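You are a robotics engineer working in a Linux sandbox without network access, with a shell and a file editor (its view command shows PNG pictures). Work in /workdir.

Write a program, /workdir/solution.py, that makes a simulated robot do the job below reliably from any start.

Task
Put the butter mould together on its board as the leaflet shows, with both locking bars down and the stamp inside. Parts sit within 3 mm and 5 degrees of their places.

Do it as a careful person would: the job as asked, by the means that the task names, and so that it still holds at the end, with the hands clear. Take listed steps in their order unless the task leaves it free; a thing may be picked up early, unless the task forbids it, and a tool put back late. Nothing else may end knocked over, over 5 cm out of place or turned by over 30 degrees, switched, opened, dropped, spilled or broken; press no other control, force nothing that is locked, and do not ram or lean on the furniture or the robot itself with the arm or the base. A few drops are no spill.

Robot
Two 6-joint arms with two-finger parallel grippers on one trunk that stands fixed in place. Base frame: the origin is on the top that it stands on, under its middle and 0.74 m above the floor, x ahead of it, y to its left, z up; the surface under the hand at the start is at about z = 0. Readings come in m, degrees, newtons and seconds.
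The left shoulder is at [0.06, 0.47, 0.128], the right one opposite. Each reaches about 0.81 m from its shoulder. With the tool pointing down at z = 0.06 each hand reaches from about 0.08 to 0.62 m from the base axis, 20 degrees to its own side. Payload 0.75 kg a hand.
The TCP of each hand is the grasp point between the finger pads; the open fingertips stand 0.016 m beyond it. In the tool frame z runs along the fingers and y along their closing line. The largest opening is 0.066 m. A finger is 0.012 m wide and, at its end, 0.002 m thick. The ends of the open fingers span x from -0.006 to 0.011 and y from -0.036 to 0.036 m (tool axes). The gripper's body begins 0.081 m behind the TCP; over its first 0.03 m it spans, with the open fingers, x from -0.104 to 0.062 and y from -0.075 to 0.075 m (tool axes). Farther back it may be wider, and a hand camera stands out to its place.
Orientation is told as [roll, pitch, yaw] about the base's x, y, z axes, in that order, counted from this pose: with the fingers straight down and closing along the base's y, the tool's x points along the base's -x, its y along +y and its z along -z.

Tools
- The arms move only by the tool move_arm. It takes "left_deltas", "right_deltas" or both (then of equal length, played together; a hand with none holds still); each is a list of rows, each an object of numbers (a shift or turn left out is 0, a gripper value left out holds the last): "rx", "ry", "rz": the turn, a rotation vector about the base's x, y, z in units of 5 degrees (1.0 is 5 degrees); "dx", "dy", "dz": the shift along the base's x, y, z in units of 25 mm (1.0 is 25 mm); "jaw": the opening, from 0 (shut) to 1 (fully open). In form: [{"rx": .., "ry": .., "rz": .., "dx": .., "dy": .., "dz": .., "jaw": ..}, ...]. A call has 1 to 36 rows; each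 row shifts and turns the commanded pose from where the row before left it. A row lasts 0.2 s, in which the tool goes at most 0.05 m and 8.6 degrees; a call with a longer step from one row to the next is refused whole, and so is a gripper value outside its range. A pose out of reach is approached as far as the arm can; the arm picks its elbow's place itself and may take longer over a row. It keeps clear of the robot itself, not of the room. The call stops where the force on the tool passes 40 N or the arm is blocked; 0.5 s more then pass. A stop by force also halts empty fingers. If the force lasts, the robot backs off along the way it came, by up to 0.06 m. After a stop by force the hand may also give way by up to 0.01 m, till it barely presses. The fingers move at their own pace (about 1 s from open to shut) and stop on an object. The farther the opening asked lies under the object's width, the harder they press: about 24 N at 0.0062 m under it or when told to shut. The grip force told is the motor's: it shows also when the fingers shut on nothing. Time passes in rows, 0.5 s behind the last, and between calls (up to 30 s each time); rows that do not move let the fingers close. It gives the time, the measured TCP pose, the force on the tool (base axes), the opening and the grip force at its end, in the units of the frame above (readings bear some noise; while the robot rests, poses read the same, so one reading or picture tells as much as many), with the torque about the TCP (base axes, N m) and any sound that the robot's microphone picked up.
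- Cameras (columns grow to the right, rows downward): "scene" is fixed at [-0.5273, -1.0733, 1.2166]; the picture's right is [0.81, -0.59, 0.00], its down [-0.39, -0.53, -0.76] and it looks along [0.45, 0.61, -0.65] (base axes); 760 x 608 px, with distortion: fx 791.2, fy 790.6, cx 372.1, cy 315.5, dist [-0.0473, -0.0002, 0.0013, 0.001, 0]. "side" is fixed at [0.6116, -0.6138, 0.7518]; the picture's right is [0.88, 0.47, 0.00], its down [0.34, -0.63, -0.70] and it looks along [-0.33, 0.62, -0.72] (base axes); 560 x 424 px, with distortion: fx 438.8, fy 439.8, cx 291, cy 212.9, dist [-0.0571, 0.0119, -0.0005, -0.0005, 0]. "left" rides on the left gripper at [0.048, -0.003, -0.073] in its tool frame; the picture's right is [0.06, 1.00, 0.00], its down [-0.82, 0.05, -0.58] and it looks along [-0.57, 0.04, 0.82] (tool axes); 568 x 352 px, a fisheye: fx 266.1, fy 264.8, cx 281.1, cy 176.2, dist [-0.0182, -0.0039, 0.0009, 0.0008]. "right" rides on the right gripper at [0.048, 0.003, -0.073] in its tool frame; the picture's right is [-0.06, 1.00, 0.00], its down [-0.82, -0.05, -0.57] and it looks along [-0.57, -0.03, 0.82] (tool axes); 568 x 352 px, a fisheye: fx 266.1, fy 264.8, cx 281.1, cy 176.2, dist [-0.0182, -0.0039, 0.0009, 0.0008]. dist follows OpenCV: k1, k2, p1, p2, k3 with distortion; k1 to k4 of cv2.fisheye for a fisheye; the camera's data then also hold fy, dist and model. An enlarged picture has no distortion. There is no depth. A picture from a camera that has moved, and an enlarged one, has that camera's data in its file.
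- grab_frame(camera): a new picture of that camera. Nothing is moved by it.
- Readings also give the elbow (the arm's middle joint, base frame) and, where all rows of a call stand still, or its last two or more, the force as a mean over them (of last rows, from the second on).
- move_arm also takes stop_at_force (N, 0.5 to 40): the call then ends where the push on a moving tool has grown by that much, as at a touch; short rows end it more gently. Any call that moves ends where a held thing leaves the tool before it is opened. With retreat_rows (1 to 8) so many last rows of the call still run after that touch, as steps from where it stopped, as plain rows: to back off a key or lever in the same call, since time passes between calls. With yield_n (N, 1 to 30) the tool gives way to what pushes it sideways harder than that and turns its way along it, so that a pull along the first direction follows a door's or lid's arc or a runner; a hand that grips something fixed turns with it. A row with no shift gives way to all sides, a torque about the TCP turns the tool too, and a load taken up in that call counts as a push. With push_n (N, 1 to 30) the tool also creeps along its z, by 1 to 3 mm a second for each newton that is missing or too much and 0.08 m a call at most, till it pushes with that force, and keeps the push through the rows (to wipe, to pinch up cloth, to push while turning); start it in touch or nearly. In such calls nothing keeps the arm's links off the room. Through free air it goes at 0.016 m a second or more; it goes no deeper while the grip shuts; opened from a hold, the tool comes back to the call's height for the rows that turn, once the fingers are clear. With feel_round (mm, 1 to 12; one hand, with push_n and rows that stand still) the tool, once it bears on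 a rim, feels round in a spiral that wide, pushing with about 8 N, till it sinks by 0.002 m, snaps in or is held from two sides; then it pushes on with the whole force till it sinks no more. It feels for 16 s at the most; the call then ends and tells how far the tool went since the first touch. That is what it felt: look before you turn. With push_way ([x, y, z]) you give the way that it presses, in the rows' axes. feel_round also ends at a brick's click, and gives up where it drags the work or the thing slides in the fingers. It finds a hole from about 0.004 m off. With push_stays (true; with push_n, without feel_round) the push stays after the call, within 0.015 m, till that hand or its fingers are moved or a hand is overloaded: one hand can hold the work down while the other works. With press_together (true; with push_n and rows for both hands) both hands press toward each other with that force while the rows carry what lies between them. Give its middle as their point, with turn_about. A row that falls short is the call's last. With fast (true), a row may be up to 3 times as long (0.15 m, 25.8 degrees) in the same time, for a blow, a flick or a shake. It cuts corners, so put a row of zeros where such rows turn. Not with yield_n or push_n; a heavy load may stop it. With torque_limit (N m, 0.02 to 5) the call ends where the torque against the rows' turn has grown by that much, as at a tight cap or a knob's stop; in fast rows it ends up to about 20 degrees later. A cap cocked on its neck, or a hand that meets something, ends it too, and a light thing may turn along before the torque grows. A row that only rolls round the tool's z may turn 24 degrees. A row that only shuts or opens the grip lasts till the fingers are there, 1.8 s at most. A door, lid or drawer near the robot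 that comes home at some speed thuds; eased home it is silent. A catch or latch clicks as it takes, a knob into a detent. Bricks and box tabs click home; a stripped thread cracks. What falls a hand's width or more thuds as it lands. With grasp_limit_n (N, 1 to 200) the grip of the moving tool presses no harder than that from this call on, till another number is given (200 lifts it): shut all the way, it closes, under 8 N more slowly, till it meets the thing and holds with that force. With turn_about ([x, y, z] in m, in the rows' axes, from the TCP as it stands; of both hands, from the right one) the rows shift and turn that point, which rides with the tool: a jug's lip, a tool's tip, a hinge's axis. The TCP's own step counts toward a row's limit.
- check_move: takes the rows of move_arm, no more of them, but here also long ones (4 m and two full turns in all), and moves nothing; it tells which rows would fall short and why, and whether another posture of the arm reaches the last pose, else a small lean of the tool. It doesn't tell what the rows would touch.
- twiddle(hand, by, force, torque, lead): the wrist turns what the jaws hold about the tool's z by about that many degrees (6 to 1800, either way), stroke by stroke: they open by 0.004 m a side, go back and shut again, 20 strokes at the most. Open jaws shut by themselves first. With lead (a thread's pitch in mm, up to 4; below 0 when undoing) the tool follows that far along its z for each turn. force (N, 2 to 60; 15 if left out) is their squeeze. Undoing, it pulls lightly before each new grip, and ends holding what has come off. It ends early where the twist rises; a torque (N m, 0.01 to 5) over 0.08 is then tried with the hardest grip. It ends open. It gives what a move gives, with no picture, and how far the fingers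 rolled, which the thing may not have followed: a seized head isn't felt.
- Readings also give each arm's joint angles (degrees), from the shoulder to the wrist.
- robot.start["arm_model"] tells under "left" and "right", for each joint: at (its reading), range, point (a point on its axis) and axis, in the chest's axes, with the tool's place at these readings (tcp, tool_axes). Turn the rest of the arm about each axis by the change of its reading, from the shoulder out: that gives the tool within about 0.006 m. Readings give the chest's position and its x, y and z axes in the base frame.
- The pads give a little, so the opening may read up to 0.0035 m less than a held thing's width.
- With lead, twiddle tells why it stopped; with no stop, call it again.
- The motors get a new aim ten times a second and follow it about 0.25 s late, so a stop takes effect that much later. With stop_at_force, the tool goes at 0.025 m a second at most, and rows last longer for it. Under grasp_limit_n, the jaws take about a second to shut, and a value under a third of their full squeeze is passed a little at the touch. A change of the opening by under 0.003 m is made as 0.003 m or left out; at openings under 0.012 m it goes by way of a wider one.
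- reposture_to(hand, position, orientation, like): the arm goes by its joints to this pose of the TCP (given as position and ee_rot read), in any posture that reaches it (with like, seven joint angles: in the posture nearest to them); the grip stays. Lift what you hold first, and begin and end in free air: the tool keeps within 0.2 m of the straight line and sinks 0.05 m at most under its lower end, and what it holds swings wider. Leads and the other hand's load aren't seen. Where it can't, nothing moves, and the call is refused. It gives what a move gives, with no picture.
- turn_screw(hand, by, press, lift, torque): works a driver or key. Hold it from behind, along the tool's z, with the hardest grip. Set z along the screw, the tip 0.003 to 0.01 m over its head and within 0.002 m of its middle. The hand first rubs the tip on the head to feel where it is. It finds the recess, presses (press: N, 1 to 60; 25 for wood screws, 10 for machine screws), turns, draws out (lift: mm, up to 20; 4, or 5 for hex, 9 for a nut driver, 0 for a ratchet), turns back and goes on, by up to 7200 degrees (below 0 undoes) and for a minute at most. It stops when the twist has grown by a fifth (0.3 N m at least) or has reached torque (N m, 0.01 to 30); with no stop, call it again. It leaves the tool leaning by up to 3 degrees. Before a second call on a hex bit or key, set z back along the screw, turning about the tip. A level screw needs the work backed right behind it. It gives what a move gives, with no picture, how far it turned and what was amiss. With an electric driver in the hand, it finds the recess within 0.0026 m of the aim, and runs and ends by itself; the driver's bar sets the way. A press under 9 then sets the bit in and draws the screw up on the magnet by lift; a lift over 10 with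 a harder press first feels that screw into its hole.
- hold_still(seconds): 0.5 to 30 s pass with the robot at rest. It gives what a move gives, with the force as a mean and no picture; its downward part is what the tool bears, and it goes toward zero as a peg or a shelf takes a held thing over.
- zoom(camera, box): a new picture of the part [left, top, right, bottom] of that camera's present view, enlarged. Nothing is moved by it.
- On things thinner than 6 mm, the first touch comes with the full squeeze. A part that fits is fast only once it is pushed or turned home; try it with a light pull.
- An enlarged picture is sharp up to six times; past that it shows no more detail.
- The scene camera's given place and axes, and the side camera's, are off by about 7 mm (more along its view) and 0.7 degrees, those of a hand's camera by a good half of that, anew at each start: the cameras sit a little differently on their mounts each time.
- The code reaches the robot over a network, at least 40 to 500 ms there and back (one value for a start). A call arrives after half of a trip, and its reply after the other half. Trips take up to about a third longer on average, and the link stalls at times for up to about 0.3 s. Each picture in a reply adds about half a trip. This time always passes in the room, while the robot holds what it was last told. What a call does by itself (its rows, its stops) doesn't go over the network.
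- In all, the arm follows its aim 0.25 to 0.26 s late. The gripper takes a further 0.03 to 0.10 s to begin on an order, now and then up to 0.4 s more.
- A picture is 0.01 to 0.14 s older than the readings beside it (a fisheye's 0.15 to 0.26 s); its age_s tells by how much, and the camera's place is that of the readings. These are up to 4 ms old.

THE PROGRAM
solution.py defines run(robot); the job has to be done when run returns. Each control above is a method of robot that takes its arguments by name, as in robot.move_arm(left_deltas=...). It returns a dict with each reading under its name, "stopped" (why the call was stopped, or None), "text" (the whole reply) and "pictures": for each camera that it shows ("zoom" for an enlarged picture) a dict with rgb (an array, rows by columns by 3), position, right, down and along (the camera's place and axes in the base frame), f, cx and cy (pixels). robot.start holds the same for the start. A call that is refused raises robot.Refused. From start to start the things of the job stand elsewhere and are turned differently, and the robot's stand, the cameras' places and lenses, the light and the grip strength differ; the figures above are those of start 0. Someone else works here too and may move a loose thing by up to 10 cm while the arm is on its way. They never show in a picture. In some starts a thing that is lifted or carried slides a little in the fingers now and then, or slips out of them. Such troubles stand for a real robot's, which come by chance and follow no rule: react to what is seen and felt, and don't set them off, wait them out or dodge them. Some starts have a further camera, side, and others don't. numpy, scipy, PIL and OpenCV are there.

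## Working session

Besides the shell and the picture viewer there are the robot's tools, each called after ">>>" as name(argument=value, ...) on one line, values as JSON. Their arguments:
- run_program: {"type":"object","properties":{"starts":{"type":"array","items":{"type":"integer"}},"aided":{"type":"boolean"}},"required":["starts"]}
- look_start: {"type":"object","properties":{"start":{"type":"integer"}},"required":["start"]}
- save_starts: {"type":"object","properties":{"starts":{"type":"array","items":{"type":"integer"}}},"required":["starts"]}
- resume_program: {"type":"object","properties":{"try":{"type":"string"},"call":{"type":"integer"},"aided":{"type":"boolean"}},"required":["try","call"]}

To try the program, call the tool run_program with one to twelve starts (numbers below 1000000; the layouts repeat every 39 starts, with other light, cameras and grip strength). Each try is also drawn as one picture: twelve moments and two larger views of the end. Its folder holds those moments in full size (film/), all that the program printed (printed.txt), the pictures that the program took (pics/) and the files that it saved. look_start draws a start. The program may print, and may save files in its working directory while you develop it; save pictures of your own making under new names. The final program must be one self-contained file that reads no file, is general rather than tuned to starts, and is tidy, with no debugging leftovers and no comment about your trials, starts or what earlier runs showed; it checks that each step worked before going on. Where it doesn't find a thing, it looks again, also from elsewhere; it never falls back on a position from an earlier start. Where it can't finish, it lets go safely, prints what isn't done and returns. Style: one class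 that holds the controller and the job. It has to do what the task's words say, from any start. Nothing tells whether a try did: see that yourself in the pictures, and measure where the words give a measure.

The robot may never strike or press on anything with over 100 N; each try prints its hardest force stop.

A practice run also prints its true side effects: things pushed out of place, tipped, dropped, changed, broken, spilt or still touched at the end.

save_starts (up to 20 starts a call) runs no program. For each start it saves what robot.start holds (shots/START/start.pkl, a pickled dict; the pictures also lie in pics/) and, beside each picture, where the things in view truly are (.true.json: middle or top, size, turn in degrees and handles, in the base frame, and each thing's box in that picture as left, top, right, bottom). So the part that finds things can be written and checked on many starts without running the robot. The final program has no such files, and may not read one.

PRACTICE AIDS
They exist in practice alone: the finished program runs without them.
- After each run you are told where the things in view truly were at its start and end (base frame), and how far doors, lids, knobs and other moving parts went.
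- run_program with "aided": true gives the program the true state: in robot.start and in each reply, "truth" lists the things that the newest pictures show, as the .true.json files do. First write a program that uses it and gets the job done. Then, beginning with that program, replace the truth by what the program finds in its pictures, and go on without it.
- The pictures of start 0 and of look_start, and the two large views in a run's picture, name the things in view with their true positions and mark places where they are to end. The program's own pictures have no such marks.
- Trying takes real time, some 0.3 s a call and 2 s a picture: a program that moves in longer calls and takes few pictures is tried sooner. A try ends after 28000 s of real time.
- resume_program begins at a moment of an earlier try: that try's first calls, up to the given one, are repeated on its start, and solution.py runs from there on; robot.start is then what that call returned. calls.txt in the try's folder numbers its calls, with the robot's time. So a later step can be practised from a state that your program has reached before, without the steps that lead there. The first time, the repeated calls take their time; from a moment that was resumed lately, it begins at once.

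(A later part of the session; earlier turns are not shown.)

```bash
cd /workdir && cat src/c_vision.py src/d_motion.py
```

```text
    # ---- Models and pictures ----

    @staticmethod
    def build_model(kind):
        """A part as solid boxes, and points along its edges with the two faces that meet there."""
        size, cuts = SHAPES[kind]
        low, high = np.array([-size[0] / 2, -size[1] / 2, 0]), np.array([size[0] / 2, size[1] / 2, size[2]])
        cuts = [np.sort(cut, axis=1) for cut in cuts]
        grid = [np.unique([low[a], high[a]] + [v for cut in cuts for v in cut[a]]) for a in range(3)]
        middles = np.stack(np.meshgrid(*[(g[1:] + g[:-1]) / 2 for g in grid], indexing="ij"), -1)
        solid = np.ones(middles.shape[:3], bool)
        for cut in cuts:
            solid &= ~((middles > cut[:, 0]) & (middles < cut[:, 1])).all(-1)
        boxes = [[[g[i + k] for g, i in zip(grid, cell)] for k in (0, 1)] for cell in np.argwhere(solid)]
        rows, axes = [], np.eye(3)
        for a, b, c in ((0, 1, 2), (1, 2, 0), (2, 0, 1)):
            cells = np.pad(solid, 1).transpose(a, b, c)
            for j, k in itertools.product(range(len(grid[b])), range(len(grid[c]))):
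                at = 0
                for around, stretch in itertools.groupby(tuple(q.ravel()) for q in cells[1:-1, j:j + 2, k:k + 2]):
                    start, at = at, at + len(list(stretch))
                    if sum(around) not in (1, 3):
                        continue
                    convex = sum(around) == 1
                    signs = (np.array(divmod(around.index(convex), 2)) * 2 - 1) * (-1 if convex else 1)
                    first, last = grid[a][start] + 1.5, grid[a][at] - 1.5
                    edge = rows[-1][-1] + 1 if rows else 0
                    for t in np.linspace(first, last, max(3, int((last - first) / 3))):
                        point = axes[a] * t + axes[b] * grid[b][j] + axes[c] * grid[c][k]
                        rows.append(np.r_[point * MM, axes[a], axes[b] * signs[0], axes[c] * signs[1], convex, edge])
        hull, straight = [(low, high)], len(rows)
        if kind == "stamp":
            hull += [((-r, -r, z0), (r, r, z1)) for r, z0, z1 in STAMP_HANDLE]
            boxes += [((-r * a, -r * b, z0), (r * a, r * b, z1)) for r, z0, z1 in STAMP_HANDLE
                      for a, b in ((0.9, 0.4), (0.7, 0.7), (0.4, 0.9))]
            radius, bottom, top = STAMP_HANDLE[-1]
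            for (z, up), k in itertools.product(((bottom, -1), (top, 1)), range(36)):
                out, along = upright(0, 0, 0, k * 10 * DEG)[:3, :2].T
                rows.append(np.r_[(out * radius + [0, 0, z]) * MM, along, out, 0, 0, up, 1, rows[-1][-1] + (k % 6 == 0)])
        rows = np.array(rows)
        return Record(
            size=np.array(size) * MM, boxes=np.array(boxes) * MM, hull=np.array(hull) * MM,
            body=np.vstack([box_points(*box, 20) for box in hull]) * MM, point=rows[:, :3], along=rows[:, 3:6],
            face1=rows[:, 6:9], face2=rows[:, 9:12], convex=rows[:, 12] > 0, edge=rows[:, 13].astype(int),
            bevel=np.where(np.arange(len(rows)) < straight, BEVEL, KNOB_BEVEL) * rows[:, 12])

    @staticmethod
    def make_view(picture, eye):
        """Sorts a picture's pixels into wood, table, paper and robot."""
        rgb = (picture["rgb"] * eye.gains).astype(np.float32)
        r, g, b = cv2.split(cv2.GaussianBlur(rgb, (0, 0), 0.7))
        tones = cv2.merge([(r + g + b) / 3, 1.5 * (r - g)])
        r, g, b = cv2.split(cv2.GaussianBlur(rgb, (0, 0), 1.0))
        red, blue = (r - g) / (r + g + 6), (g - b) / (g + b + 6)
        wood = (red > 0.025) & (red + blue > 0.12)
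        table = (red < -0.05) & (blue > 0.02)
        dark = (~wood & ~table & (g < 100) | (g < 40) & (np.abs(red) < 0.08)).astype(np.uint8)
        robot = cv2.dilate(cv2.morphologyEx(dark, cv2.MORPH_OPEN, np.ones((5, 5))), np.ones((7, 7))) > 0
        return Record(eye=eye, f=picture["f"], centre=np.array([picture["cx"], picture["cy"]]), rgb=rgb,
                               size=np.array(rgb.shape[1::-1]), tones=tones, wood=wood, table=table, robot=robot,
                               paper=~wood & ~table & (g > 100))

    def snap(self, eye, shares):
        """An enlarged picture of a part of the camera's view, given in shares of its width and height."""
        box = np.clip(shares, 0, 1) * np.tile(eye.first["rgb"].shape[1::-1], 2)
        reply = self.robot.zoom(camera=eye.name, box=[int(round(v)) for v in box])
        return self.make_view(reply["pictures"]["zoom"], eye)

    def snap_around(self, eye, centre, radius):
        """A fixed camera's picture of a ball round the centre, or None where that is out of its view."""
        first, local = eye.first, carry(inv(eye.T), np.asarray(centre))
        size = np.array(first["rgb"].shape[1::-1])
        middle = (local[:2] / local[2] * first["f"] + [first["cx"], first["cy"]]) / size
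        if local[2] < 0.1 or np.abs(middle - 0.5).max() > 0.5:
            return None
        half = np.clip(radius / local[2] * first["f"] / size[0], 1 / 12, 1 / 2)
        middle = np.clip(middle, half, 1 - half)
        return self.snap(eye, np.r_[middle - half, middle + half])

    @staticmethod
    def project(view, points):
        local = carry(inv(view.eye.T), points)
        return local[..., :2] / np.maximum(local[..., 2:], 1e-3) * view.f + view.centre, local

    # ---- Fitting the models to the pictures ----

    def ray_hits(self, origin, points, parts):
        """Where the rays from origin through the points first enter a part; 1 is at the point."""
        first = np.full(len(points), np.inf)
        for part in parts:
            back, boxes = inv(part.T), self.models[part.kind].boxes
            start = carry(back, origin)
            step = 1 / (carry(back, points) - start + 1e-12)
            a, b = (boxes[:, 0].min(0) - start) * step, (boxes[:, 1].max(0) - start) * step
            near = np.flatnonzero(np.minimum(a, b).max(1) < np.maximum(a, b).min(1))
            if len(near):
                a, b = (boxes[:, 0, None] - start) * step[near], (boxes[:, 1, None] - start) * step[near]
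                enter, leave = np.minimum(a, b).max(2), np.maximum(a, b).min(2)
                first[near] = np.minimum(first[near], np.where((enter < leave) & (enter > 0), enter, np.inf).min(0))
        return first

    def visible_edges(self, view, part, parts):
        """The part's edge points that this view shows. Free ones are on its outline, with no part behind."""
        model, R, origin = self.models[part.kind], part.T[:3, :3], view.eye.T[:3, 3]
        point = carry(part.T, model.point)
        uv, local = self.project(view, point)
        sight = unit(origin - point)
        n1, n2 = model.face1 @ R.T, model.face2 @ R.T
        facing = np.sort([(n1 * sight).sum(1), (n2 * sight).sum(1)], axis=0).T
        keep = np.where(model.convex, facing[:, 1], facing[:, 0]) > 0
        keep = np.flatnonzero(keep & (local[:, 2] > 0.02) & (uv > 6).all(1) & (uv < view.size - 7).all(1))
        keep = keep[~view.robot[uv[keep, 1].astype(int), uv[keep, 0].astype(int)]]
        point, sight, n1, n2, facing, local, convex, bevel = (
            x[keep] for x in (point, sight, n1, n2, facing, local, model.convex, model.bevel))
        reach = np.linalg.norm(local, axis=1)
        across = np.cross(model.along[keep] @ R.T, sight)
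        seen = np.linalg.norm(across, axis=1) > 0.25
        across = unit(across) * np.where(((n1 + n2) * across).sum(1) < 0, -1, 1)[:, None]
        outline = convex & (facing[:, 0] <= 0)
        beside = point + across * (outline * 2.5 * reach / view.f)[:, None]
        hit, hit_beside = np.split(self.ray_hits(origin, np.r_[point + (n1 + n2) * 0.1 * MM, beside], parts), 2)
        seen &= (hit > 1 - 0.3 * MM / reach) & (hit_beside > 1 - 1.5 * MM / reach) & (outline | (bevel <= BEVEL))
        point += bevel[:, None] * (np.where(outline[:, None], across, unit(n1 + n2)) - n1 - n2)
        return Record(
            view=view, part=part, point=carry(inv(part.T), point[seen]), edge=model.edge[keep][seen],
            normal=unit((across @ view.eye.T[:3, :3])[seen, :2]), scale=view.f / local[seen, 2],
            outline=outline[seen], free=(outline & np.isinf(hit_beside))[seen])

    def match_edges(self, e, span):
        """Looks across each edge point for the step in the picture, as far as span pixels."""
        e.uv = self.project(e.view, carry(e.part.T, e.point))[0]
        steps = np.arange(-np.ceil(span) - 2, np.ceil(span) + 2.01, 0.5)
        line = e.uv[:, None] + steps[:, None] * e.normal[:, None]
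        tangent = e.normal[:, None, ::-1] * [1, -1]
        profile = sum(cv2.remap(e.view.tones, (line + k * tangent).astype(np.float32), None, cv2.INTER_LINEAR,
                                borderMode=cv2.BORDER_REPLICATE) for k in (-1.5, 0, 1.5)) / 3
        slope = (profile[:, 3:] + profile[:, 2:-1] - profile[:, 1:-2] - profile[:, :-3]) / 2
        strength = np.where(e.free[:, None], np.maximum(-slope[..., 1], 0), np.linalg.norm(slope, axis=2))
        middle, at = strength[:, 1:-1], (steps[4:-1] + steps[1:-4]) / 2
        peak = (middle >= strength[:, :-2]) & (middle > strength[:, 2:]) & (middle > 2)
        best = (peak * np.minimum(middle, 25) * np.exp(-(at / span) ** 2)).argmax(1)
        rows = np.arange(len(best))
        before, e.strength, after = (strength[rows, best + k] for k in range(3))
        e.miss = at[best] + 0.25 * (before - after) / np.minimum(before - 2 * e.strength + after, -1e-6)
        e.found = peak[rows, best] & (np.abs(e.miss) <= span)
        e.target = e.uv + e.normal * e.miss[:, None]
        return e

    def edges_of(self, views, parts):
        everything = list(parts) + without(self.parts, parts)
        edges = [self.visible_edges(view, part, everything) for view in views for part in parts]
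        return [e for e in edges if len(e.point)]

    def adjust(self, views, parts, ties, spans):
        """Moves cameras and parts till the models' edges lie on the pictures' edges.

        Each tie (body, base, expected, doubt) frees a body and holds it near an expected pose, which
        counts from the base, or from the table where that is None. Gives the matched edges.
        """
        bodies = list(dict.fromkeys(tie[0] for tie in ties))
        columns = {body: slice(6 * k, 6 * k + 6) for k, body in enumerate(bodies)}
        for index, span in enumerate(spans):
            if index % 2 == 0:
                edges = self.edges_of(views, parts)
            for e in edges:
                self.match_edges(e, span)
            for step in range(3):
                terms = [self.edge_term(e, span, span / (2 + 2 * step)) for e in edges]
                terms += [self.tie_term(*tie) for tie in ties]
                H, g = np.eye(6 * len(bodies)) * 1e-6, np.zeros(6 * len(bodies))
                for miss, weight, slopes in terms:
                    slopes = [(columns[body], J) for body, J in slopes if body in columns]
                    for rows, J in slopes:
                        g[rows] += J.T @ (weight * miss)
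                        for cols, K in slopes:
                            H[rows, cols] += J.T @ (K * weight[:, None])
                for body, move in zip(bodies, -np.linalg.solve(H, g).reshape(-1, 6)):
                    body.T = body.T @ pose(move[:3], move[3:])
        return [self.match_edges(e, 2.5) for e in self.edges_of(views, parts)]

    def edge_term(self, e, span, width):
        view, part = e.view, e.part
        uv, local = self.project(view, carry(part.T, e.point))
        miss = ((uv - e.target) * e.normal).sum(1)
        slope = np.c_[e.normal, -(e.normal * local[:, :2]).sum(1) / local[:, 2]] * (view.f / local[:, 2:])
        own = slope @ view.eye.T[:3, :3].T @ part.T[:3, :3]
        sigma = np.hypot(0.3, 0.12 * MM * e.scale) * np.where(e.outline, 1, 2) + 0.1 * max(span - 3, 0)
        weight = (e.found & (e.free | (span <= 4))) * np.minimum(e.strength / 8, 1) / sigma ** 2
        weight /= np.sqrt(np.maximum(np.bincount(e.edge)[e.edge], 3))
        weight /= (1 + (miss / np.maximum(1.5 * sigma, width)) ** 2) ** 2
        return miss, weight, [(view.eye, -np.c_[slope, np.cross(local, slope)]), (part, np.c_[own, np.cross(e.point, own)])]

    @staticmethod
    def tie_term(body, base, expected, doubt):
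        home = expected if base is None else base.T @ expected
        slopes = [(body, np.kron(np.eye(2), home[:3, :3].T @ body.T[:3, :3]))]
        if base is not None:
            J = np.kron(np.eye(2), -expected[:3, :3].T)
            J[:3, 3:] = -expected[:3, :3].T @ np.cross(np.eye(3), carry(inv(base.T), body.T[:3, 3])).T
            slopes.append((base, J))
        return gap(home, body.T), doubt ** -2.0, slopes

    @staticmethod
    def support(edges, part, view=None):
        """The share of the part's visible outline that the pictures bear out."""
        edges = [e for e in edges if e.part is part and (view is None or e.view is view)]
        good = sum((e.outline & e.found & (np.abs(e.miss) < 1 + 0.2 * MM * e.scale)).sum() for e in edges)
        return good / max(sum(e.outline.sum() for e in edges), 12)

    def turn_eye(self, view, parts, limit):
        """Turns a camera by up to limit, so that the parts' outlines lie between wood and table."""
        edges = self.edges_of([view], parts)
        if sum(e.free.sum() for e in edges) < 20:
            return
        uv = np.vstack([self.project(view, carry(e.part.T, e.point[e.free]))[0] for e in edges])
        normal = np.vstack([e.normal[e.free] for e in edges])
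        step = limit / 7
        margin = max(2.0, step * view.f)
        wood, table = (cv2.GaussianBlur(mask.astype(np.float32), (0, 0), margin / 2) for mask in (view.wood, view.table))
        turns = lattice(np.arange(-7, 8), np.arange(-7, 8), np.arange(-6, 7, 2)) * step
        matrices = Rotation.from_rotvec(turns).as_matrix()

        def seen(image, side):
            rays = np.c_[(uv + side * margin * normal - view.centre) / view.f, np.ones(len(uv))] @ matrices
            return sample(image, rays[..., :2] / rays[..., 2:] * view.f + view.centre)

        score = (seen(wood, -1) * seen(table, 1)).mean(1)
        best = np.argmax(score * (1 - 0.15 * (turns ** 2).sum(1) / limit ** 2))
        if score[best] > 0.2:
            view.eye.T = view.eye.T @ pose(turn=turns[best])

    def find_mount(self, arm):
        """Finds where the camera truly sits on the hand, from the open fingers in its picture."""
        view = self.snap(arm.eye, NEAR)
        corners = np.array(FINGER_OUTLINE) * MM + [0, arm.opening / 2, 0]
        point = np.vstack([np.linspace(a, b, n + 2)[1:-1] for a, b, n in zip(corners, corners[1:], (30, 0, 10, 30))])
        along = np.repeat(np.diff(corners, axis=0), (30, 0, 10, 30), axis=0)
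        point, along = np.r_[point, point * [1, -1, 1]], np.r_[along, -along * [1, -1, 1]]
        brightness = np.log(view.rgb.mean(2) + 20)
        shift = np.zeros(3)
        for step, count in ((2.0, 8), (0.7, 4), (0.25, 4), (0.1, 3)):
            margin = 1 + 2 * step
            image = cv2.GaussianBlur(brightness, (0, 0), margin / 2)
            shifts = shift + lattice(*[np.arange(-count, count + 1) * step * MM] * 3)
            local = (point - arm.mount[:3, 3] - shifts[:, None]) @ arm.mount[:3, :3]
            uv = local[..., :2] / local[..., 2:] * view.f + view.centre
            normal = unit(np.cross(local, along @ arm.mount[:3, :3])[..., :2])
            inside, outside = (sample(image, uv + side * margin * normal, np.nan) for side in (-1, 1))
            contrast = np.nan_to_num(np.tanh(2 * (outside - inside)))
            shift = shifts[contrast.sum(1).argmax()]
        arm.mount = pose(shift) @ arm.mount
        self.update(arm)

    # ---- The arms ----

    @staticmethod
    def read_pose(reply, name):
        T = pose(reply[name + "_position"])
        T[:3, :3] = Rotation.from_euler("xyz", reply[name + "_ee_rot"], degrees=True).as_matrix()
        return T @ DOWN

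    def take_readings(self, reply):
        for arm in self.arms:
            arm.read = self.read_pose(reply, arm.name)
            arm.opening = reply[arm.name + "_grip_width"]
            arm.force = np.array(reply[arm.name + "_wrist_force"])
            self.update(arm)

    def update(self, arm):
        """Works out from the reading where the tool, its camera and the held part truly are."""
        arm.tool = twisted(arm.read, self.bias_slopes(arm, arm.read) @ arm.bias)
        arm.eye.T, arm.eye.doubt = arm.tool @ arm.mount, spread(8, 3)
        if arm.last_look is not None:
            way = twist(arm.last_look, arm.read)
            way = min(np.linalg.norm(way[:3]) + 0.1 * np.linalg.norm(way[3:]), 0.4)
            arm.eye.doubt = spread(0.5 + 10 * way, 0.15 + 2.5 * way)
        if arm.held:
            arm.held.T = arm.tool @ arm.grip

    @staticmethod
    def linkage(arm, T):
        """The arm's posture, elbow up, with the tool at the pose T."""
        wrist = T[:3, 3] - HAND * T[:3, 2]
        out = wrist - arm.shoulder
        span, radial, up = np.linalg.norm(out), unit(out * [1, 1, 0]), np.array([0, 0, 1.0])
        rise = np.arcsin(out[2] / span) + np.arccos(min(1, (UPPER_ARM ** 2 + span ** 2 - FOREARM ** 2) / (2 * UPPER_ARM * span)))
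        elbow = arm.shoulder + UPPER_ARM * (np.cos(rise) * radial + np.sin(rise) * up)
        forearm, hinge = unit(wrist - elbow), np.array([-radial[1], radial[0], 0])
        pitch = unit(np.cross(forearm, T[:3, 2]))
        return Record(
            span=span, bend=np.arccos(forearm @ T[:3, 2]), roll=np.arctan2(-pitch @ T[:3, 0], pitch @ T[:3, 1]),
            elbow=elbow, wrist=wrist, axes=np.array([up, hinge, hinge, forearm, pitch, T[:3, 2]]),
            pivots=np.array([arm.shoulder, arm.shoulder, elbow, wrist, wrist, wrist]))

    def bias_slopes(self, arm, T):
        """How the tool is displaced by errors of the six joints, of its own set, and of the arm's place."""
        link = self.linkage(arm, T)
        slopes = np.zeros((6, 12))
        slopes[:, :6] = np.c_[np.cross(link.axes, T[:3, 3] - link.pivots), link.axes].T
        slopes[3:, 6:9], slopes[:3, 9:] = T[:3, :3], np.eye(3)
        return slopes

    def learn_bias(self, arm, tool):
        """Takes in that the tool was seen at this pose."""
        slopes = self.bias_slopes(arm, arm.read)
        weights = np.r_[[0.5 * DEG] * 3, [1 * DEG] * 3, [0.4 * DEG] * 3, [8 * MM] * 3] ** 2
        miss = twist(arm.read, tool) - slopes @ arm.bias
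        arm.bias = arm.bias + weights * (slopes.T @ np.linalg.solve(slopes * weights @ slopes.T, miss))
        arm.last_look = arm.read
        self.update(arm)

    def reading_for(self, arm, tool):
        read = tool
        for _ in range(3):
            read = twisted(tool, -self.bias_slopes(arm, read) @ arm.bias)
        return read

    def joint_moves(self, arm, move):
        return np.linalg.solve(self.bias_slopes(arm, arm.read)[:, :6], move)

    def send(self, arm, moves, opening=None):
        """Plays the moves, one row each, and keeps track of the command and of the joints' play."""
        rows = [dict(zip(("dx", "dy", "dz", "rx", "ry", "rz"), map(float, move / spread(25, 5)))) for move in moves]
        if opening is not None:
            rows[0]["jaw"] = float(np.clip(opening / FULL_OPENING, 0, 1))
        before = arm.read
        for at in range(0, len(rows), 36):
            reply = self.robot.move_arm(**{arm.name + "_deltas": rows[at:at + 36]})
            self.take_readings(reply)
            for move in moves[at:at + 36]:
                arm.aim = twisted(arm.aim, move)
            if reply["stopped"]:
                arm.aim = arm.read
            if arm.held and arm.opening < GRIP_WIDTH[arm.held.kind] * MM - 5 * MM:
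                self.lose(arm)
            if reply["stopped"]:
                raise LookupError(reply["stopped"])
        asked = self.joint_moves(arm, moves[-1])
        moved = asked if len(moves) > 1 else self.joint_moves(arm, twist(before, arm.read))
        arm.slack = np.where(np.abs(moved) > 0.15 * DEG, np.sign(moved) * PLAY, np.clip(arm.slack + asked - moved, -PLAY, PLAY))

    def lose(self, arm):
        part, arm.held = arm.held, None
        self.forget(part)
        raise LookupError(f"the {part.kind} slipped out of the fingers")

    def take_up(self, arm, move):
        """What has to be added to a move to take up the play of the joints that it turns."""
        joints = self.joint_moves(arm, move)
        share = np.clip(np.abs(joints) / (0.08 * DEG) - 0.3, 0, 1)
        return self.bias_slopes(arm, arm.read)[:, :6] @ (share * (np.sign(joints) * PLAY - arm.slack))

    def nudge(self, arm, move, opening=None):
        self.send(arm, [move + self.take_up(arm, move)], opening)

    def follow(self, arm, tools, opening=None, pace=15 * MM):
        """Leads the tool through the poses, by at most pace in a row."""
        moves, last = [], arm.read
        for tool in tools:
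            read = self.reading_for(arm, tool)
            move, last = twist(last, read), read
            count = int(max(np.linalg.norm(move[:3]) / pace, np.linalg.norm(move[3:]) / (8.4 * DEG))) + 1
            moves += [move / count] * count
        self.send(arm, [self.take_up(arm, moves[0])] + moves, opening)

    def set_fingers(self, arm, opening):
        self.send(arm, [np.zeros(6)], opening)

    def settle(self, arm, tool, within, opening=None):
        """Brings the soft arm to a pose nearby, to within the given shifts and turns if it can."""
        self.follow(arm, [tool], opening)
        for _ in range(4):
            miss = twist(arm.tool, tool)
            if (np.abs(miss) < within).all() or np.abs(miss[:3]).max() > 20 * MM or np.abs(miss[3:]).max() > 5 * DEG:
                break
            self.nudge(arm, miss * np.where(np.abs(miss) < within / 2, 0, 0.8))
        return bool((np.abs(twist(arm.tool, tool)) < 3 * within).all())

    # ---- Keeping clear ----

    def obstacles(self, *except_for):
        """Boxes (way into their frame, low corner, high corner) round all that the arm must not touch."""
        boxes = [(inv(part.T), *box) for part in without(self.parts, except_for) for box in self.models[part.kind].hull]
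        boxes += [(inv(upright(0, 0, 0, turn)), np.array([-0.044, -0.044, 0]), np.array([0.044, 0.044, 0.085]))
                  for turn in (0, np.pi / 4)]
        boxes.append((inv(pose((0.012, 0, 0.05), (0, -16 * DEG, 0))), np.array([-0.03, -0.025, 0]), np.array([0.03, 0.025, 0.7])))
        for other in self.arms:
            boxes.append((pose(-other.shoulder), np.array([-0.065, -0.065, -0.13]), np.array([0.065, 0.065, 0.05])))
            boxes.append((pose(-other.shoulder), np.array([-0.21, -0.1, -0.13]), np.array([0.1, 0.1, -0.09])))
        if self.leaflet is not None:
            front = self.leaflet @ pose(turn=(0, LEAFLET_LEAN, 0))
            boxes.append((inv(front), np.array([0, -0.215, 0]), np.array([0.06, 0.215, 0.31])))
            boxes.append((inv(self.leaflet), np.array([0.15, -0.215, 0]), np.array([0.2, 0.215, 0.265])))
            boxes.append((inv(self.wall), np.array([0, -1, 0]), np.array([0.3, 1, 1])))
        return boxes

    @staticmethod
    def clearance(poses, boxes, points):
        """For each pose, how near the points that it carries come to a box."""
        poses = np.array(poses)
        points = points @ poses[:, :3, :3].transpose(0, 2, 1) + poses[:, None, :3, 3]
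        nearest = np.full(len(poses), np.inf)
        for back, low, high in boxes:
            inside = carry(back, points)
            beyond = np.maximum(low - inside, inside - high)
            distance = np.linalg.norm(np.maximum(beyond, 0), axis=2) + np.minimum(beyond.max(2), 0)
            nearest = np.minimum(nearest, distance.min(1))
        return nearest

    def hand_clearance(self, tools, boxes, load=None):
        """For each pose of the tool, how near the hand comes to the table, or it or its load to a box."""
        points = self.hand_points if load is None else np.r_[self.hand_points, load]
        return np.minimum(self.clearance(tools, boxes, points), [carry(tool, self.hand_points)[:, 2].min() for tool in tools])

    @staticmethod
    def crowding(clearance):
        return (np.maximum(25 * MM - clearance, 0) / (12 * MM)) ** 2 + 20 * (clearance < 4 * MM)

    def strain(self, arm, tool):
        """How awkward a pose is for the arm; infinite where it is out of reach."""
        link = self.linkage(arm, twisted(tool, -self.bias_slopes(arm, tool) @ arm.bias))
        roll = max(abs(link.roll), abs(self.to_polar(arm, tool)[3]))
        if not (0.17 < link.span < 0.596 and 20 * DEG < link.bend < 121 * DEG and roll < 166 * DEG):
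            return np.inf
        return (max(link.span - 0.55, 0) / 0.02) ** 2 + (roll / (160 * DEG)) ** 6

    @staticmethod
    def to_polar(arm, tool):
        """Bearing and distance from the shoulder, height, the hand's roll, and its lean in two ways."""
        out = tool[:3, 3] - arm.shoulder
        bearing, level = np.arctan2(out[1], out[0]), tool @ DOWN
        lean_x, lean_y, yaw = Rotation.from_matrix(level[:3, :3]).as_euler("xyz")
        return np.array([bearing, np.hypot(*out[:2]), tool[2, 3], (yaw - bearing + np.pi) % (2 * np.pi) - np.pi, lean_x, lean_y])

    @staticmethod
    def from_polar(arm, polar):
        bearing, distance, height, roll, lean_x, lean_y = polar
        outward = np.array([np.cos(bearing), np.sin(bearing), 0])
        tool = pose(arm.shoulder * [1, 1, 0] + outward * distance + [0, 0, height])
        tool[:3, :3] = Rotation.from_euler("xyz", [lean_x, lean_y, bearing + roll]).as_matrix()
        tool = tool @ DOWN
        wrist = tool[:3, 3] - HAND * tool[:3, 2] - arm.shoulder
        tool[:3, 3] -= outward * max(0, np.hypot(*wrist[:2]) - np.sqrt(0.596 ** 2 - wrist[2] ** 2))
        return tool

    def route(self, arm, goal):
        """The clearest of some ways to the goal, over the parts and round the leaflet and the mast."""
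        load = carry(arm.grip, self.models[arm.held.kind].body) if arm.held else FINGER_POINTS
        height = 0.115 + (GRIP_HEIGHT[arm.held.kind] * MM if arm.held else 0.016)
        start, end = self.to_polar(arm, arm.tool), self.to_polar(arm, goal)
        scale = np.array([0.07, 0.035, 0.03, 8 * DEG, 6 * DEG, 6 * DEG])
        boxes, best = self.obstacles(arm.held), (np.inf, None)
        detours = [None] + list(itertools.product((0.46, 0.38, 0.29), (0.5, 0, 1), (0, 0.07)))
        for detour in detours:
            first, last = start.copy(), end.copy()
            first[2], last[2] = max(start[2], height), max(end[2], height)
            corners = [start, first, last, end]
            if detour:
                distance, share, extra = detour
                place = [start[0] + share * (end[0] - start[0]), distance, max(first[2], last[2]) + extra]
                corners[2:2] = np.r_[place, start[3:]], np.r_[place, end[3:]]
            tools = [self.from_polar(arm, polar) for a, b in zip(corners, corners[1:])
                     for polar in np.linspace(a, b, int(np.ceil(np.abs((b - a) / scale).max())) + 1)[1:]] or [goal]
            crowding = self.crowding(self.hand_clearance(tools, boxes, load) - 8 * MM)
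            best = min(best, (crowding.sum() + 0.1 * len(tools), tools), key=lambda option: option[0])
            if crowding[2:-2].sum() < 0.5:
                break
        return best[1]

    def travel(self, arm, goal, opening=None):
        self.follow(arm, self.route(arm, goal), opening, pace=45 * MM)

    def park(self, arm):
        goal = self.from_polar(arm, [np.sign(arm.shoulder[1]) * 5 * DEG, 0.26, 0.24, 0, 0, 0])
        if np.linalg.norm(twist(arm.tool, goal)[:3]) > 0.05:
            self.travel(arm, goal)
```

```bash
cd /workdir && cat src/e_look.py src/f_survey.py src/g_job.py
```

```text
    # ---- Looking ----

    def place_pose(self, kind, index):
        x, y, z, turn = PLACES[kind][index]
        return upright(x * MM, y * MM, z * MM, turn * DEG)

    def tie(self, part, leeway=1):
        """What is known of a part's pose before a look: it is held, set in the mould, or stands on the table."""
        for arm in self.arms:
            if arm.held is part:
                slide = gap(np.eye(4), arm.grip @ inv(arm.square_grip))
                expected = pose(slide[:3] * [1, 0, 1], slide[3:] * [0, 1, 0]) @ arm.square_grip
                doubt = spread(2, 2) if part.kind == "stamp" else spread((2, 0.4, 2), (0.4, 2, 0.5))
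                return part, arm.eye, inv(arm.mount) @ expected, doubt
        if part.seat is not None:
            return part, self.board, part.seat, spread((0.6, 0.6, 0.2), (0.6, 0.1, 0.4))
        return part, None, upright(*part.T[:2, 3], 0, yaw_of(part.T)), spread((leeway, leeway, 0.05), (0.05, 0.05, 0.7 * leeway))

    def look(self, arm, centre, zooms=(NEAR,), fixed=False):
        """Fits the hand's camera, and the parts near the centre, to new pictures. Gives the matched edges."""
        views = [self.snap(arm.eye, shares) for shares in zooms]
        doubt = arm.eye.doubt
        parts = [part for part in self.parts if np.hypot(*(part.T[:2, 3] - centre[:2])) < 0.25
                 or part is arm.held or part is self.board]
        ties = [(arm.eye, None, arm.eye.T, doubt)] + [self.tie(part) for part in parts]
        if doubt[3] > 0.5 * DEG:
            self.turn_eye(views[0], [part for part in parts if part is not arm.held], 3 * doubt[3])
            if arm.held:
                arm.held.T = arm.eye.T @ inv(arm.mount) @ arm.grip
        edges = self.adjust(views, parts, ties, (14, 10, 7, 5, 3, 2) if doubt[3] > 0.5 * DEG else (7, 5, 3, 2))
        if fixed:
            others = [view for view in (self.snap_around(eye, centre, 0.16) for eye in self.fixed) if view]
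            ties += [(view.eye, None, view.eye.T, view.eye.doubt) for view in others]
            edges = self.adjust(views + others, parts, ties, (8, 5, 4, 3, 2, 2))
        if arm.held:
            arm.grip = arm.mount @ inv(arm.eye.T) @ arm.held.T
        if sum(e.outline.sum() for e in edges if e.view in views and e.part is not arm.held and self.support(edges, e.part) > 0.5) > 20:
            self.learn_bias(arm, arm.eye.T @ inv(arm.mount))
        self.update(arm)
        return edges

    # ---- Finding the parts ----

    def cover(self, view, parts, margin=0):
        """The pixels that the parts take up, grown or shrunk by a margin in pixels."""
        mask = np.zeros(view.wood.shape, np.uint8)
        for part in parts:
            for low, high in self.models[part.kind].hull:
                uv, local = self.project(view, carry(part.T, box_points(low, high, 30 * MM)))
                if (local[:, 2] > 0.02).any():
                    cv2.fillConvexPoly(mask, cv2.convexHull(np.round(uv[local[:, 2] > 0.02]).astype(np.int32)), 1)
        return (cv2.dilate if margin > 0 else cv2.erode)(mask, np.ones((2 * abs(margin) + 1,) * 2)) > 0

    def values_at(self, view, image, points):
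        uv, local = self.project(view, points)
        return sample(image.astype(np.float32), uv) * (local[..., 2] > 0.02)

    def from_above(self, view, image, height):
        """A picture's values at the cells of the map, at a height over the table."""
        return self.values_at(view, image, lattice(MAP_X, MAP_Y, [height])).reshape(len(MAP_X), -1)

    @staticmethod
    def rectangles(evidence, length, width, least):
        """The poses, the best first, at which a rectangle of the map is filled and its surroundings are not."""
        half = int(np.hypot(length, width) / 2 / CELL) + 4
        offsets = lattice(*[np.arange(-half, half + 1) * CELL] * 2, [0])
        yaws = np.linspace(0, np.pi, int(length / CELL), endpoint=False)
        scores = []
        for yaw in yaws:
            beyond = (np.abs(carry(upright(0, 0, 0, -yaw), offsets)[:, :2]) - [length / 2, width / 2]).max(1) / CELL
            inside, ring = np.clip(-beyond, 0, 1), np.clip(1.5 - np.abs(beyond - 2), 0, 1)
            scores.append(cv2.filter2D(evidence, -1, (inside / inside.sum() - ring / ring.sum()).reshape(2 * half + 1, -1)))
        score, turn = np.max(scores, axis=0), np.argmax(scores, axis=0)
        peaks = np.argwhere((score > least) & (score == cv2.dilate(score, np.ones((9, 9)))))
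        peaks = sorted(map(tuple, peaks), key=lambda peak: -score[peak])
        return [upright(MAP_X[i], MAP_Y[j], 0, yaws[turn[i, j]]) for i, j in peaks[:4]]

    def guesses(self, view, part):
        """Poses on the table at which the part would fill a patch of wood that nothing known explains."""
        length, width, height = self.models[part.kind].size
        image = 1.0 * (view.wood & ~self.cover(view, self.parts)) - view.table
        evidence = np.min([self.from_above(view, image, share * height) for share in (0.1, 0.35, 0.65, 0.9)], axis=0)
        poses = self.rectangles(evidence, length, width, 0.9)
        turned = [T @ upright(0, 0, 0, np.pi) for T in poses]
        if part is self.board:
            return [max(pair, key=lambda T: T[:3, 0] @ part.T[:3, 0]) for pair in zip(poses, turned)]
        return poses + turned if part.kind == "side" else poses

    def assess(self, view, group, T):
        """Fits a part, with those that it carries, to the picture from a guess. Gives (quality, pose)."""
        for part in group:
            part.T = T if part.seat is None else T @ part.seat
        ties = [(group[0], None, T, spread((10, 10, 3), (0.1, 0.1, 8)))] + [self.tie(part) for part in group[1:]]
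        edges = self.adjust([view], group, ties, (7, 5, 4, 3, 2, 2))
        unknown = ~self.cover(view, self.parts, 1)
        inner, around = self.cover(view, group, -2), self.cover(view, group, 4) & ~self.cover(view, group, 2)
        uv, local = self.project(view, carry(group[0].T, self.models[group[0].kind].body))
        shown = ((uv > 0) & (uv < view.size) & (local[:, 2:] > 0.02)).all(1).mean() * share_of(unknown & ~view.robot, inner)
        flaws = share_of(~view.wood, inner & unknown & ~view.robot) + share_of(view.wood & unknown, around)
        self.dbg = (self.support(edges, group[0]), shown, share_of(~view.wood, inner & unknown & ~view.robot), share_of(view.wood & unknown, around), share_of(view.table, around))
        return self.support(edges, group[0]) - 0.8 * flaws - max(0.75 - shown, 0) / 2 - (share_of(view.table, around) < 0.3), group[0].T

    def discover(self, view):
        """Takes in the lost parts that the picture shows, the surest first."""
        while True:
            groups = [[part] + [other for other in self.lost if part is self.board and other.seat is not None]
                      for part in self.lost if part.seat is None]
            options = [(*self.assess(view, group, T), group) for group in {group[0].kind: group for group in groups}.values()
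                       for T in self.guesses(view, group[0])]
            quality, T, group = max(options, key=lambda option: option[0], default=(0, None, None))
            if quality < 0.84:
                return
            self.assess(view, group, T)
            self.parts, self.lost = self.parts + group, without(self.lost, group)

    def forget(self, part):
        """Counts a part as lost, and with the board all that it carries."""
        part.seat = None
        gone = [other for other in self.parts if other is part or part is self.board and other.seat is not None]
        self.parts, self.lost = without(self.parts, gone), self.lost + gone

    def drop_absent(self, view):
        """Forgets the parts in whose place the picture shows the table."""
        for part in without(self.parts, [arm.held for arm in self.arms]):
            inner = self.cover(view, [part], -2) & ~view.robot
            if part in self.parts and inner.sum() > 150 and share_of(view.table, inner) > (0.1 if part is self.board else 0.35):
                self.forget(part)

    def align(self, view, doubt):
        """Fits a camera to the parts that are known. Gives whether it shows enough of them."""
        eye, start, parts = view.eye, view.eye.T, without(self.parts, [arm.held for arm in self.arms])
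        self.turn_eye(view, parts, 3 * np.hypot(doubt[3], doubt[0] / start[2, 3]))
        edges = self.adjust([view], parts, [(eye, None, start, doubt)], (14, 10, 7, 5, 3, 2))
        aligned = sum(e.outline.sum() * (self.support(edges, e.part) > 0.6) for e in edges) > 50
        if not aligned:
            eye.T = start
        return aligned

    def scan(self):
        """Takes a round of pictures with all cameras and searches them. Gives the views that could be placed."""
        eyes, known, views = self.fixed[:1] + [arm.eye for arm in self.arms] + self.fixed[1:], list(self.parts), []
        priors = [(eye, None, eye.T, eye.doubt) for eye in eyes]
        for eye in eyes:
            if eye in self.fixed:
                pictures = [self.snap_around(eye, (0.22, y, 0), 0.4) for y in (0, -0.3, 0.3)]
            else:
                pictures = [self.snap(eye, shares) for shares in (WIDE, NEAR)]
            for view in filter(None, pictures):
                placed = any(other.eye is eye for other in views)
                if placed or self.align(view, eye.doubt + spread(0 if known else 15, 0)) or eye is eyes[0]:
                    views.append(view)
                    self.drop_absent(view)
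                    self.discover(view)
                    ties = [self.tie(part, 1 if part in known else 100) for part in self.parts]
                    self.adjust(views, self.parts, priors + ties, (5, 3, 2, 2))
        for eye in self.fixed:
            if len(self.parts) > 3 and any(view.eye is eye for view in views):
                eye.doubt = spread(1, 0.05)
        for arm in self.arms:
            if any(view.eye is arm.eye for view in views):
                self.learn_bias(arm, arm.eye.T @ inv(arm.mount))
        return views

    def find_leaflet(self, views):
        """The leaflet stands on the part of the table where the cameras see paper and none sees the table."""
        table = np.max([self.from_above(view, view.table, 0) for view in views], axis=0) > 0.5
        paper = np.max([self.from_above(view, view.paper | view.wood, 0) for view in views], axis=0)
        outline = max(cv2.findContours(table.astype(np.uint8), cv2.RETR_EXTERNAL, cv2.CHAIN_APPROX_SIMPLE)[0], key=cv2.contourArea)
        within = cv2.fillConvexPoly(np.zeros(table.shape, np.uint8), cv2.convexHull(outline), 1)
        self.dbg_map = np.where(table, -1, paper * within)
        width, depth = LEAFLET_FOOT
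        for T in self.rectangles(np.where(table, -1, paper * within).astype(np.float32), width, depth, 0.8)[:1]:
            back = np.sign(T[:2, 1] @ (T[:2, 3] - self.board.T[:2, 3]))
            front = T @ upright(0, -back * depth / 2, 0, back * np.pi / 2)
            options = np.array([front @ upright(x * MM, y * MM, 0, yaw * DEG) for x, y, yaw in lattice(
                np.arange(-12, 13, 4), np.arange(-60, 61, 5), np.arange(-3, 4))])
            score = 0
            for margin, weight in ((-5 * MM, -2), (5 * MM, 1)):
                rim = np.r_[lattice([0], np.linspace(-0.48, 0.48, 10) * width, [-margin]),
                            lattice([0], [-width / 2 - margin, width / 2 + margin], np.linspace(0.01, 0.2, 8))]
                points = carry(pose(turn=(0, LEAFLET_LEAN, 0)), rim) @ options[:, :3, :3].transpose(0, 2, 1) + options[:, None, :3, 3]
                score += weight * sum(self.values_at(view, view.table, points).sum(1) for view in views)
            self.leaflet = options[score.argmax()]
            self.wall = upright(0, 0, 0, np.round(yaw_of(front) / (np.pi / 2)) * np.pi / 2)
            self.wall[:3, 3] = self.wall[:3, 0] * (lattice(MAP_X, MAP_Y, [0])[within.ravel() > 0] @ self.wall[:3, 0]).max()

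    def survey(self):
        """Finds the lost parts and the leaflet, looking from more places as long as something is missing."""
        stations = [(arm, None) for arm in self.arms[:1]] + [(arm, bearing * DEG) for bearing in (50, 85, 20, 115) for arm in self.arms]
        for arm, bearing in [(None, None)] + stations:
            if arm:
                for other in self.arms:
                    if other is not arm or bearing is None:
                        self.park(other)
            if bearing is not None:
                goal = self.from_polar(arm, [-np.sign(arm.shoulder[1]) * bearing, 0.27, 0.2, 0, 0, 0])
                if self.stance(arm, goal, 0, self.obstacles(arm.held)) > 1:
                    continue
                self.travel(arm, goal)
            views = self.scan()
            if self.leaflet is None and self.board in self.parts:
                self.find_leaflet(views + [self.snap(self.fixed[0], WIDE)])
            if not self.lost and (self.leaflet is not None or arm):
                return
        raise RuntimeError("cannot find the " + " and the ".join(part.kind for part in self.lost))

    # ---- Planning ----

    @staticmethod
    def grips(kind):
        """The poses of the tool on a part, each with a cost for its tilt and its shift off the middle."""
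        turns = range(0, 360, 30 if kind == "stamp" else 180)
        shifts = {"side": (0, -25, 25), "bar": (0, -10, 10)}.get(kind, (0,))
        return [((tilt / 12) ** 2 + 2 * bool(shift),
                 upright(shift * MM, 0, GRIP_HEIGHT[kind] * MM, turn * DEG) @ pose(turn=(0, tilt * DEG, 0)) @ DOWN)
                for turn in turns for tilt in (0, -8, 8, -16, 16, -24, 24, -32, 32) for shift in shifts]

    def stance(self, arm, tool, lift, boxes, load=None):
        """The cost of coming straight down on a pose from lift above it."""
        tools = [tool, raised(tool, lift)]
        cost = max(self.strain(arm, tool) for tool in tools)
        return cost if np.isinf(cost) else cost + self.crowding(self.hand_clearance(tools, boxes, load).min())

    def pick_options(self, part, T):
        """The ways (cost, arm, grip) to take a part that stands at the pose T."""
        options = []
        for arm in self.arms:
            boxes = self.obstacles(part)
            options += [(cost + self.stance(arm, T @ grip, 0.03, boxes, FINGER_POINTS), arm, grip)
                        for cost, grip in self.grips(part.kind)]
        return sorted((option for option in options if option[0] < 40), key=lambda option: option[0])

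    def best_move(self, part, options, goals, lift):
        """The cheapest (cost, arm, grip, goal) that brings the part from one of the options to one of the goals."""
        best = (np.inf, None, None, None)
        boxes = self.obstacles(part)
        for cost, arm, grip in options:
            for goal in goals:
                if cost < best[0]:
                    total = cost + self.stance(arm, goal @ grip, lift, boxes)
                    best = min(best, (total, arm, grip, goal), key=lambda option: option[0])
        return best

    def seats(self, kind, index):
        """The poses on the board in which a part fills the place: only a side has one way round."""
        seat = self.place_pose(kind, index)
        return [seat] if kind == "side" else [seat, seat @ upright(0, 0, 0, np.pi)]

    def relay(self, part, options, goals, lift):
        """A move that stands the part on a free spot, from where one of the arms gets it to a goal."""
        boxes, body = self.obstacles(part), self.models[part.kind].body
        spots = [upright(x, y, 0, yaw * DEG) for x, y, yaw in lattice(
            np.arange(0.1, 0.47, 0.04), np.arange(-0.24, 0.25, 0.04), np.arange(0, 360, 30))]
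        room = self.clearance(spots, boxes, body)
        far = [max(np.linalg.norm(spot[:2, 3] - arm.shoulder[:2]) for arm in self.arms) for spot in spots]
        order = np.argsort(np.maximum(far, 0.5) + 2 * np.maximum(0.05 - room, 0))
        best = (np.inf, None, None, None)
        for index in order[room[order] > 0.02][:90]:
            first = self.best_move(part, options, [spots[index]], 0.03)
            if first[0] < best[0]:
                total = first[0] + self.best_move(part, self.pick_options(part, spots[index]), goals, lift)[0]
                best = min(best, (total + self.crowding(room[index] / 2), *first[1:]), key=lambda option: option[0])
            if best[0] < 1:
                break
        return best

    def plan(self, kind):
        """The next move for a part of this kind: (part, arm, grip, goal, seat). A relay has no seat."""
        taken = [part.seat[:3, 3] for part in self.parts if part.kind == kind and part.seat is not None]
        seats = [seat for index in range(len(PLACES[kind])) for seat in self.seats(kind, index)
                 if not any(np.allclose(seat[:3, 3], place) for place in taken)]
        goals, lift = [self.board.T @ seat for seat in seats], ENTRIES[kind][0][0] * MM + 0.01
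        loose = [(arm.held, [(0, arm, inv(arm.grip))]) for arm in self.arms if arm.held] or [
            (part, self.pick_options(part, part.T)) for part in self.parts if part.kind == kind and part.seat is None]
        (cost, arm, grip, goal), part, options = min(
            ((self.best_move(part, options, goals, lift), part, options) for part, options in loose), key=lambda move: move[0][0])
        if cost > 6:
            other = self.relay(part, options, goals, lift)
            if other[0] + 5 < cost:
                return (part, *other[1:], None)
        if arm is None:
            raise RuntimeError(f"no arm can bring the {kind} to its place")
        return part, arm, grip, goal, inv(self.board.T) @ goal
```

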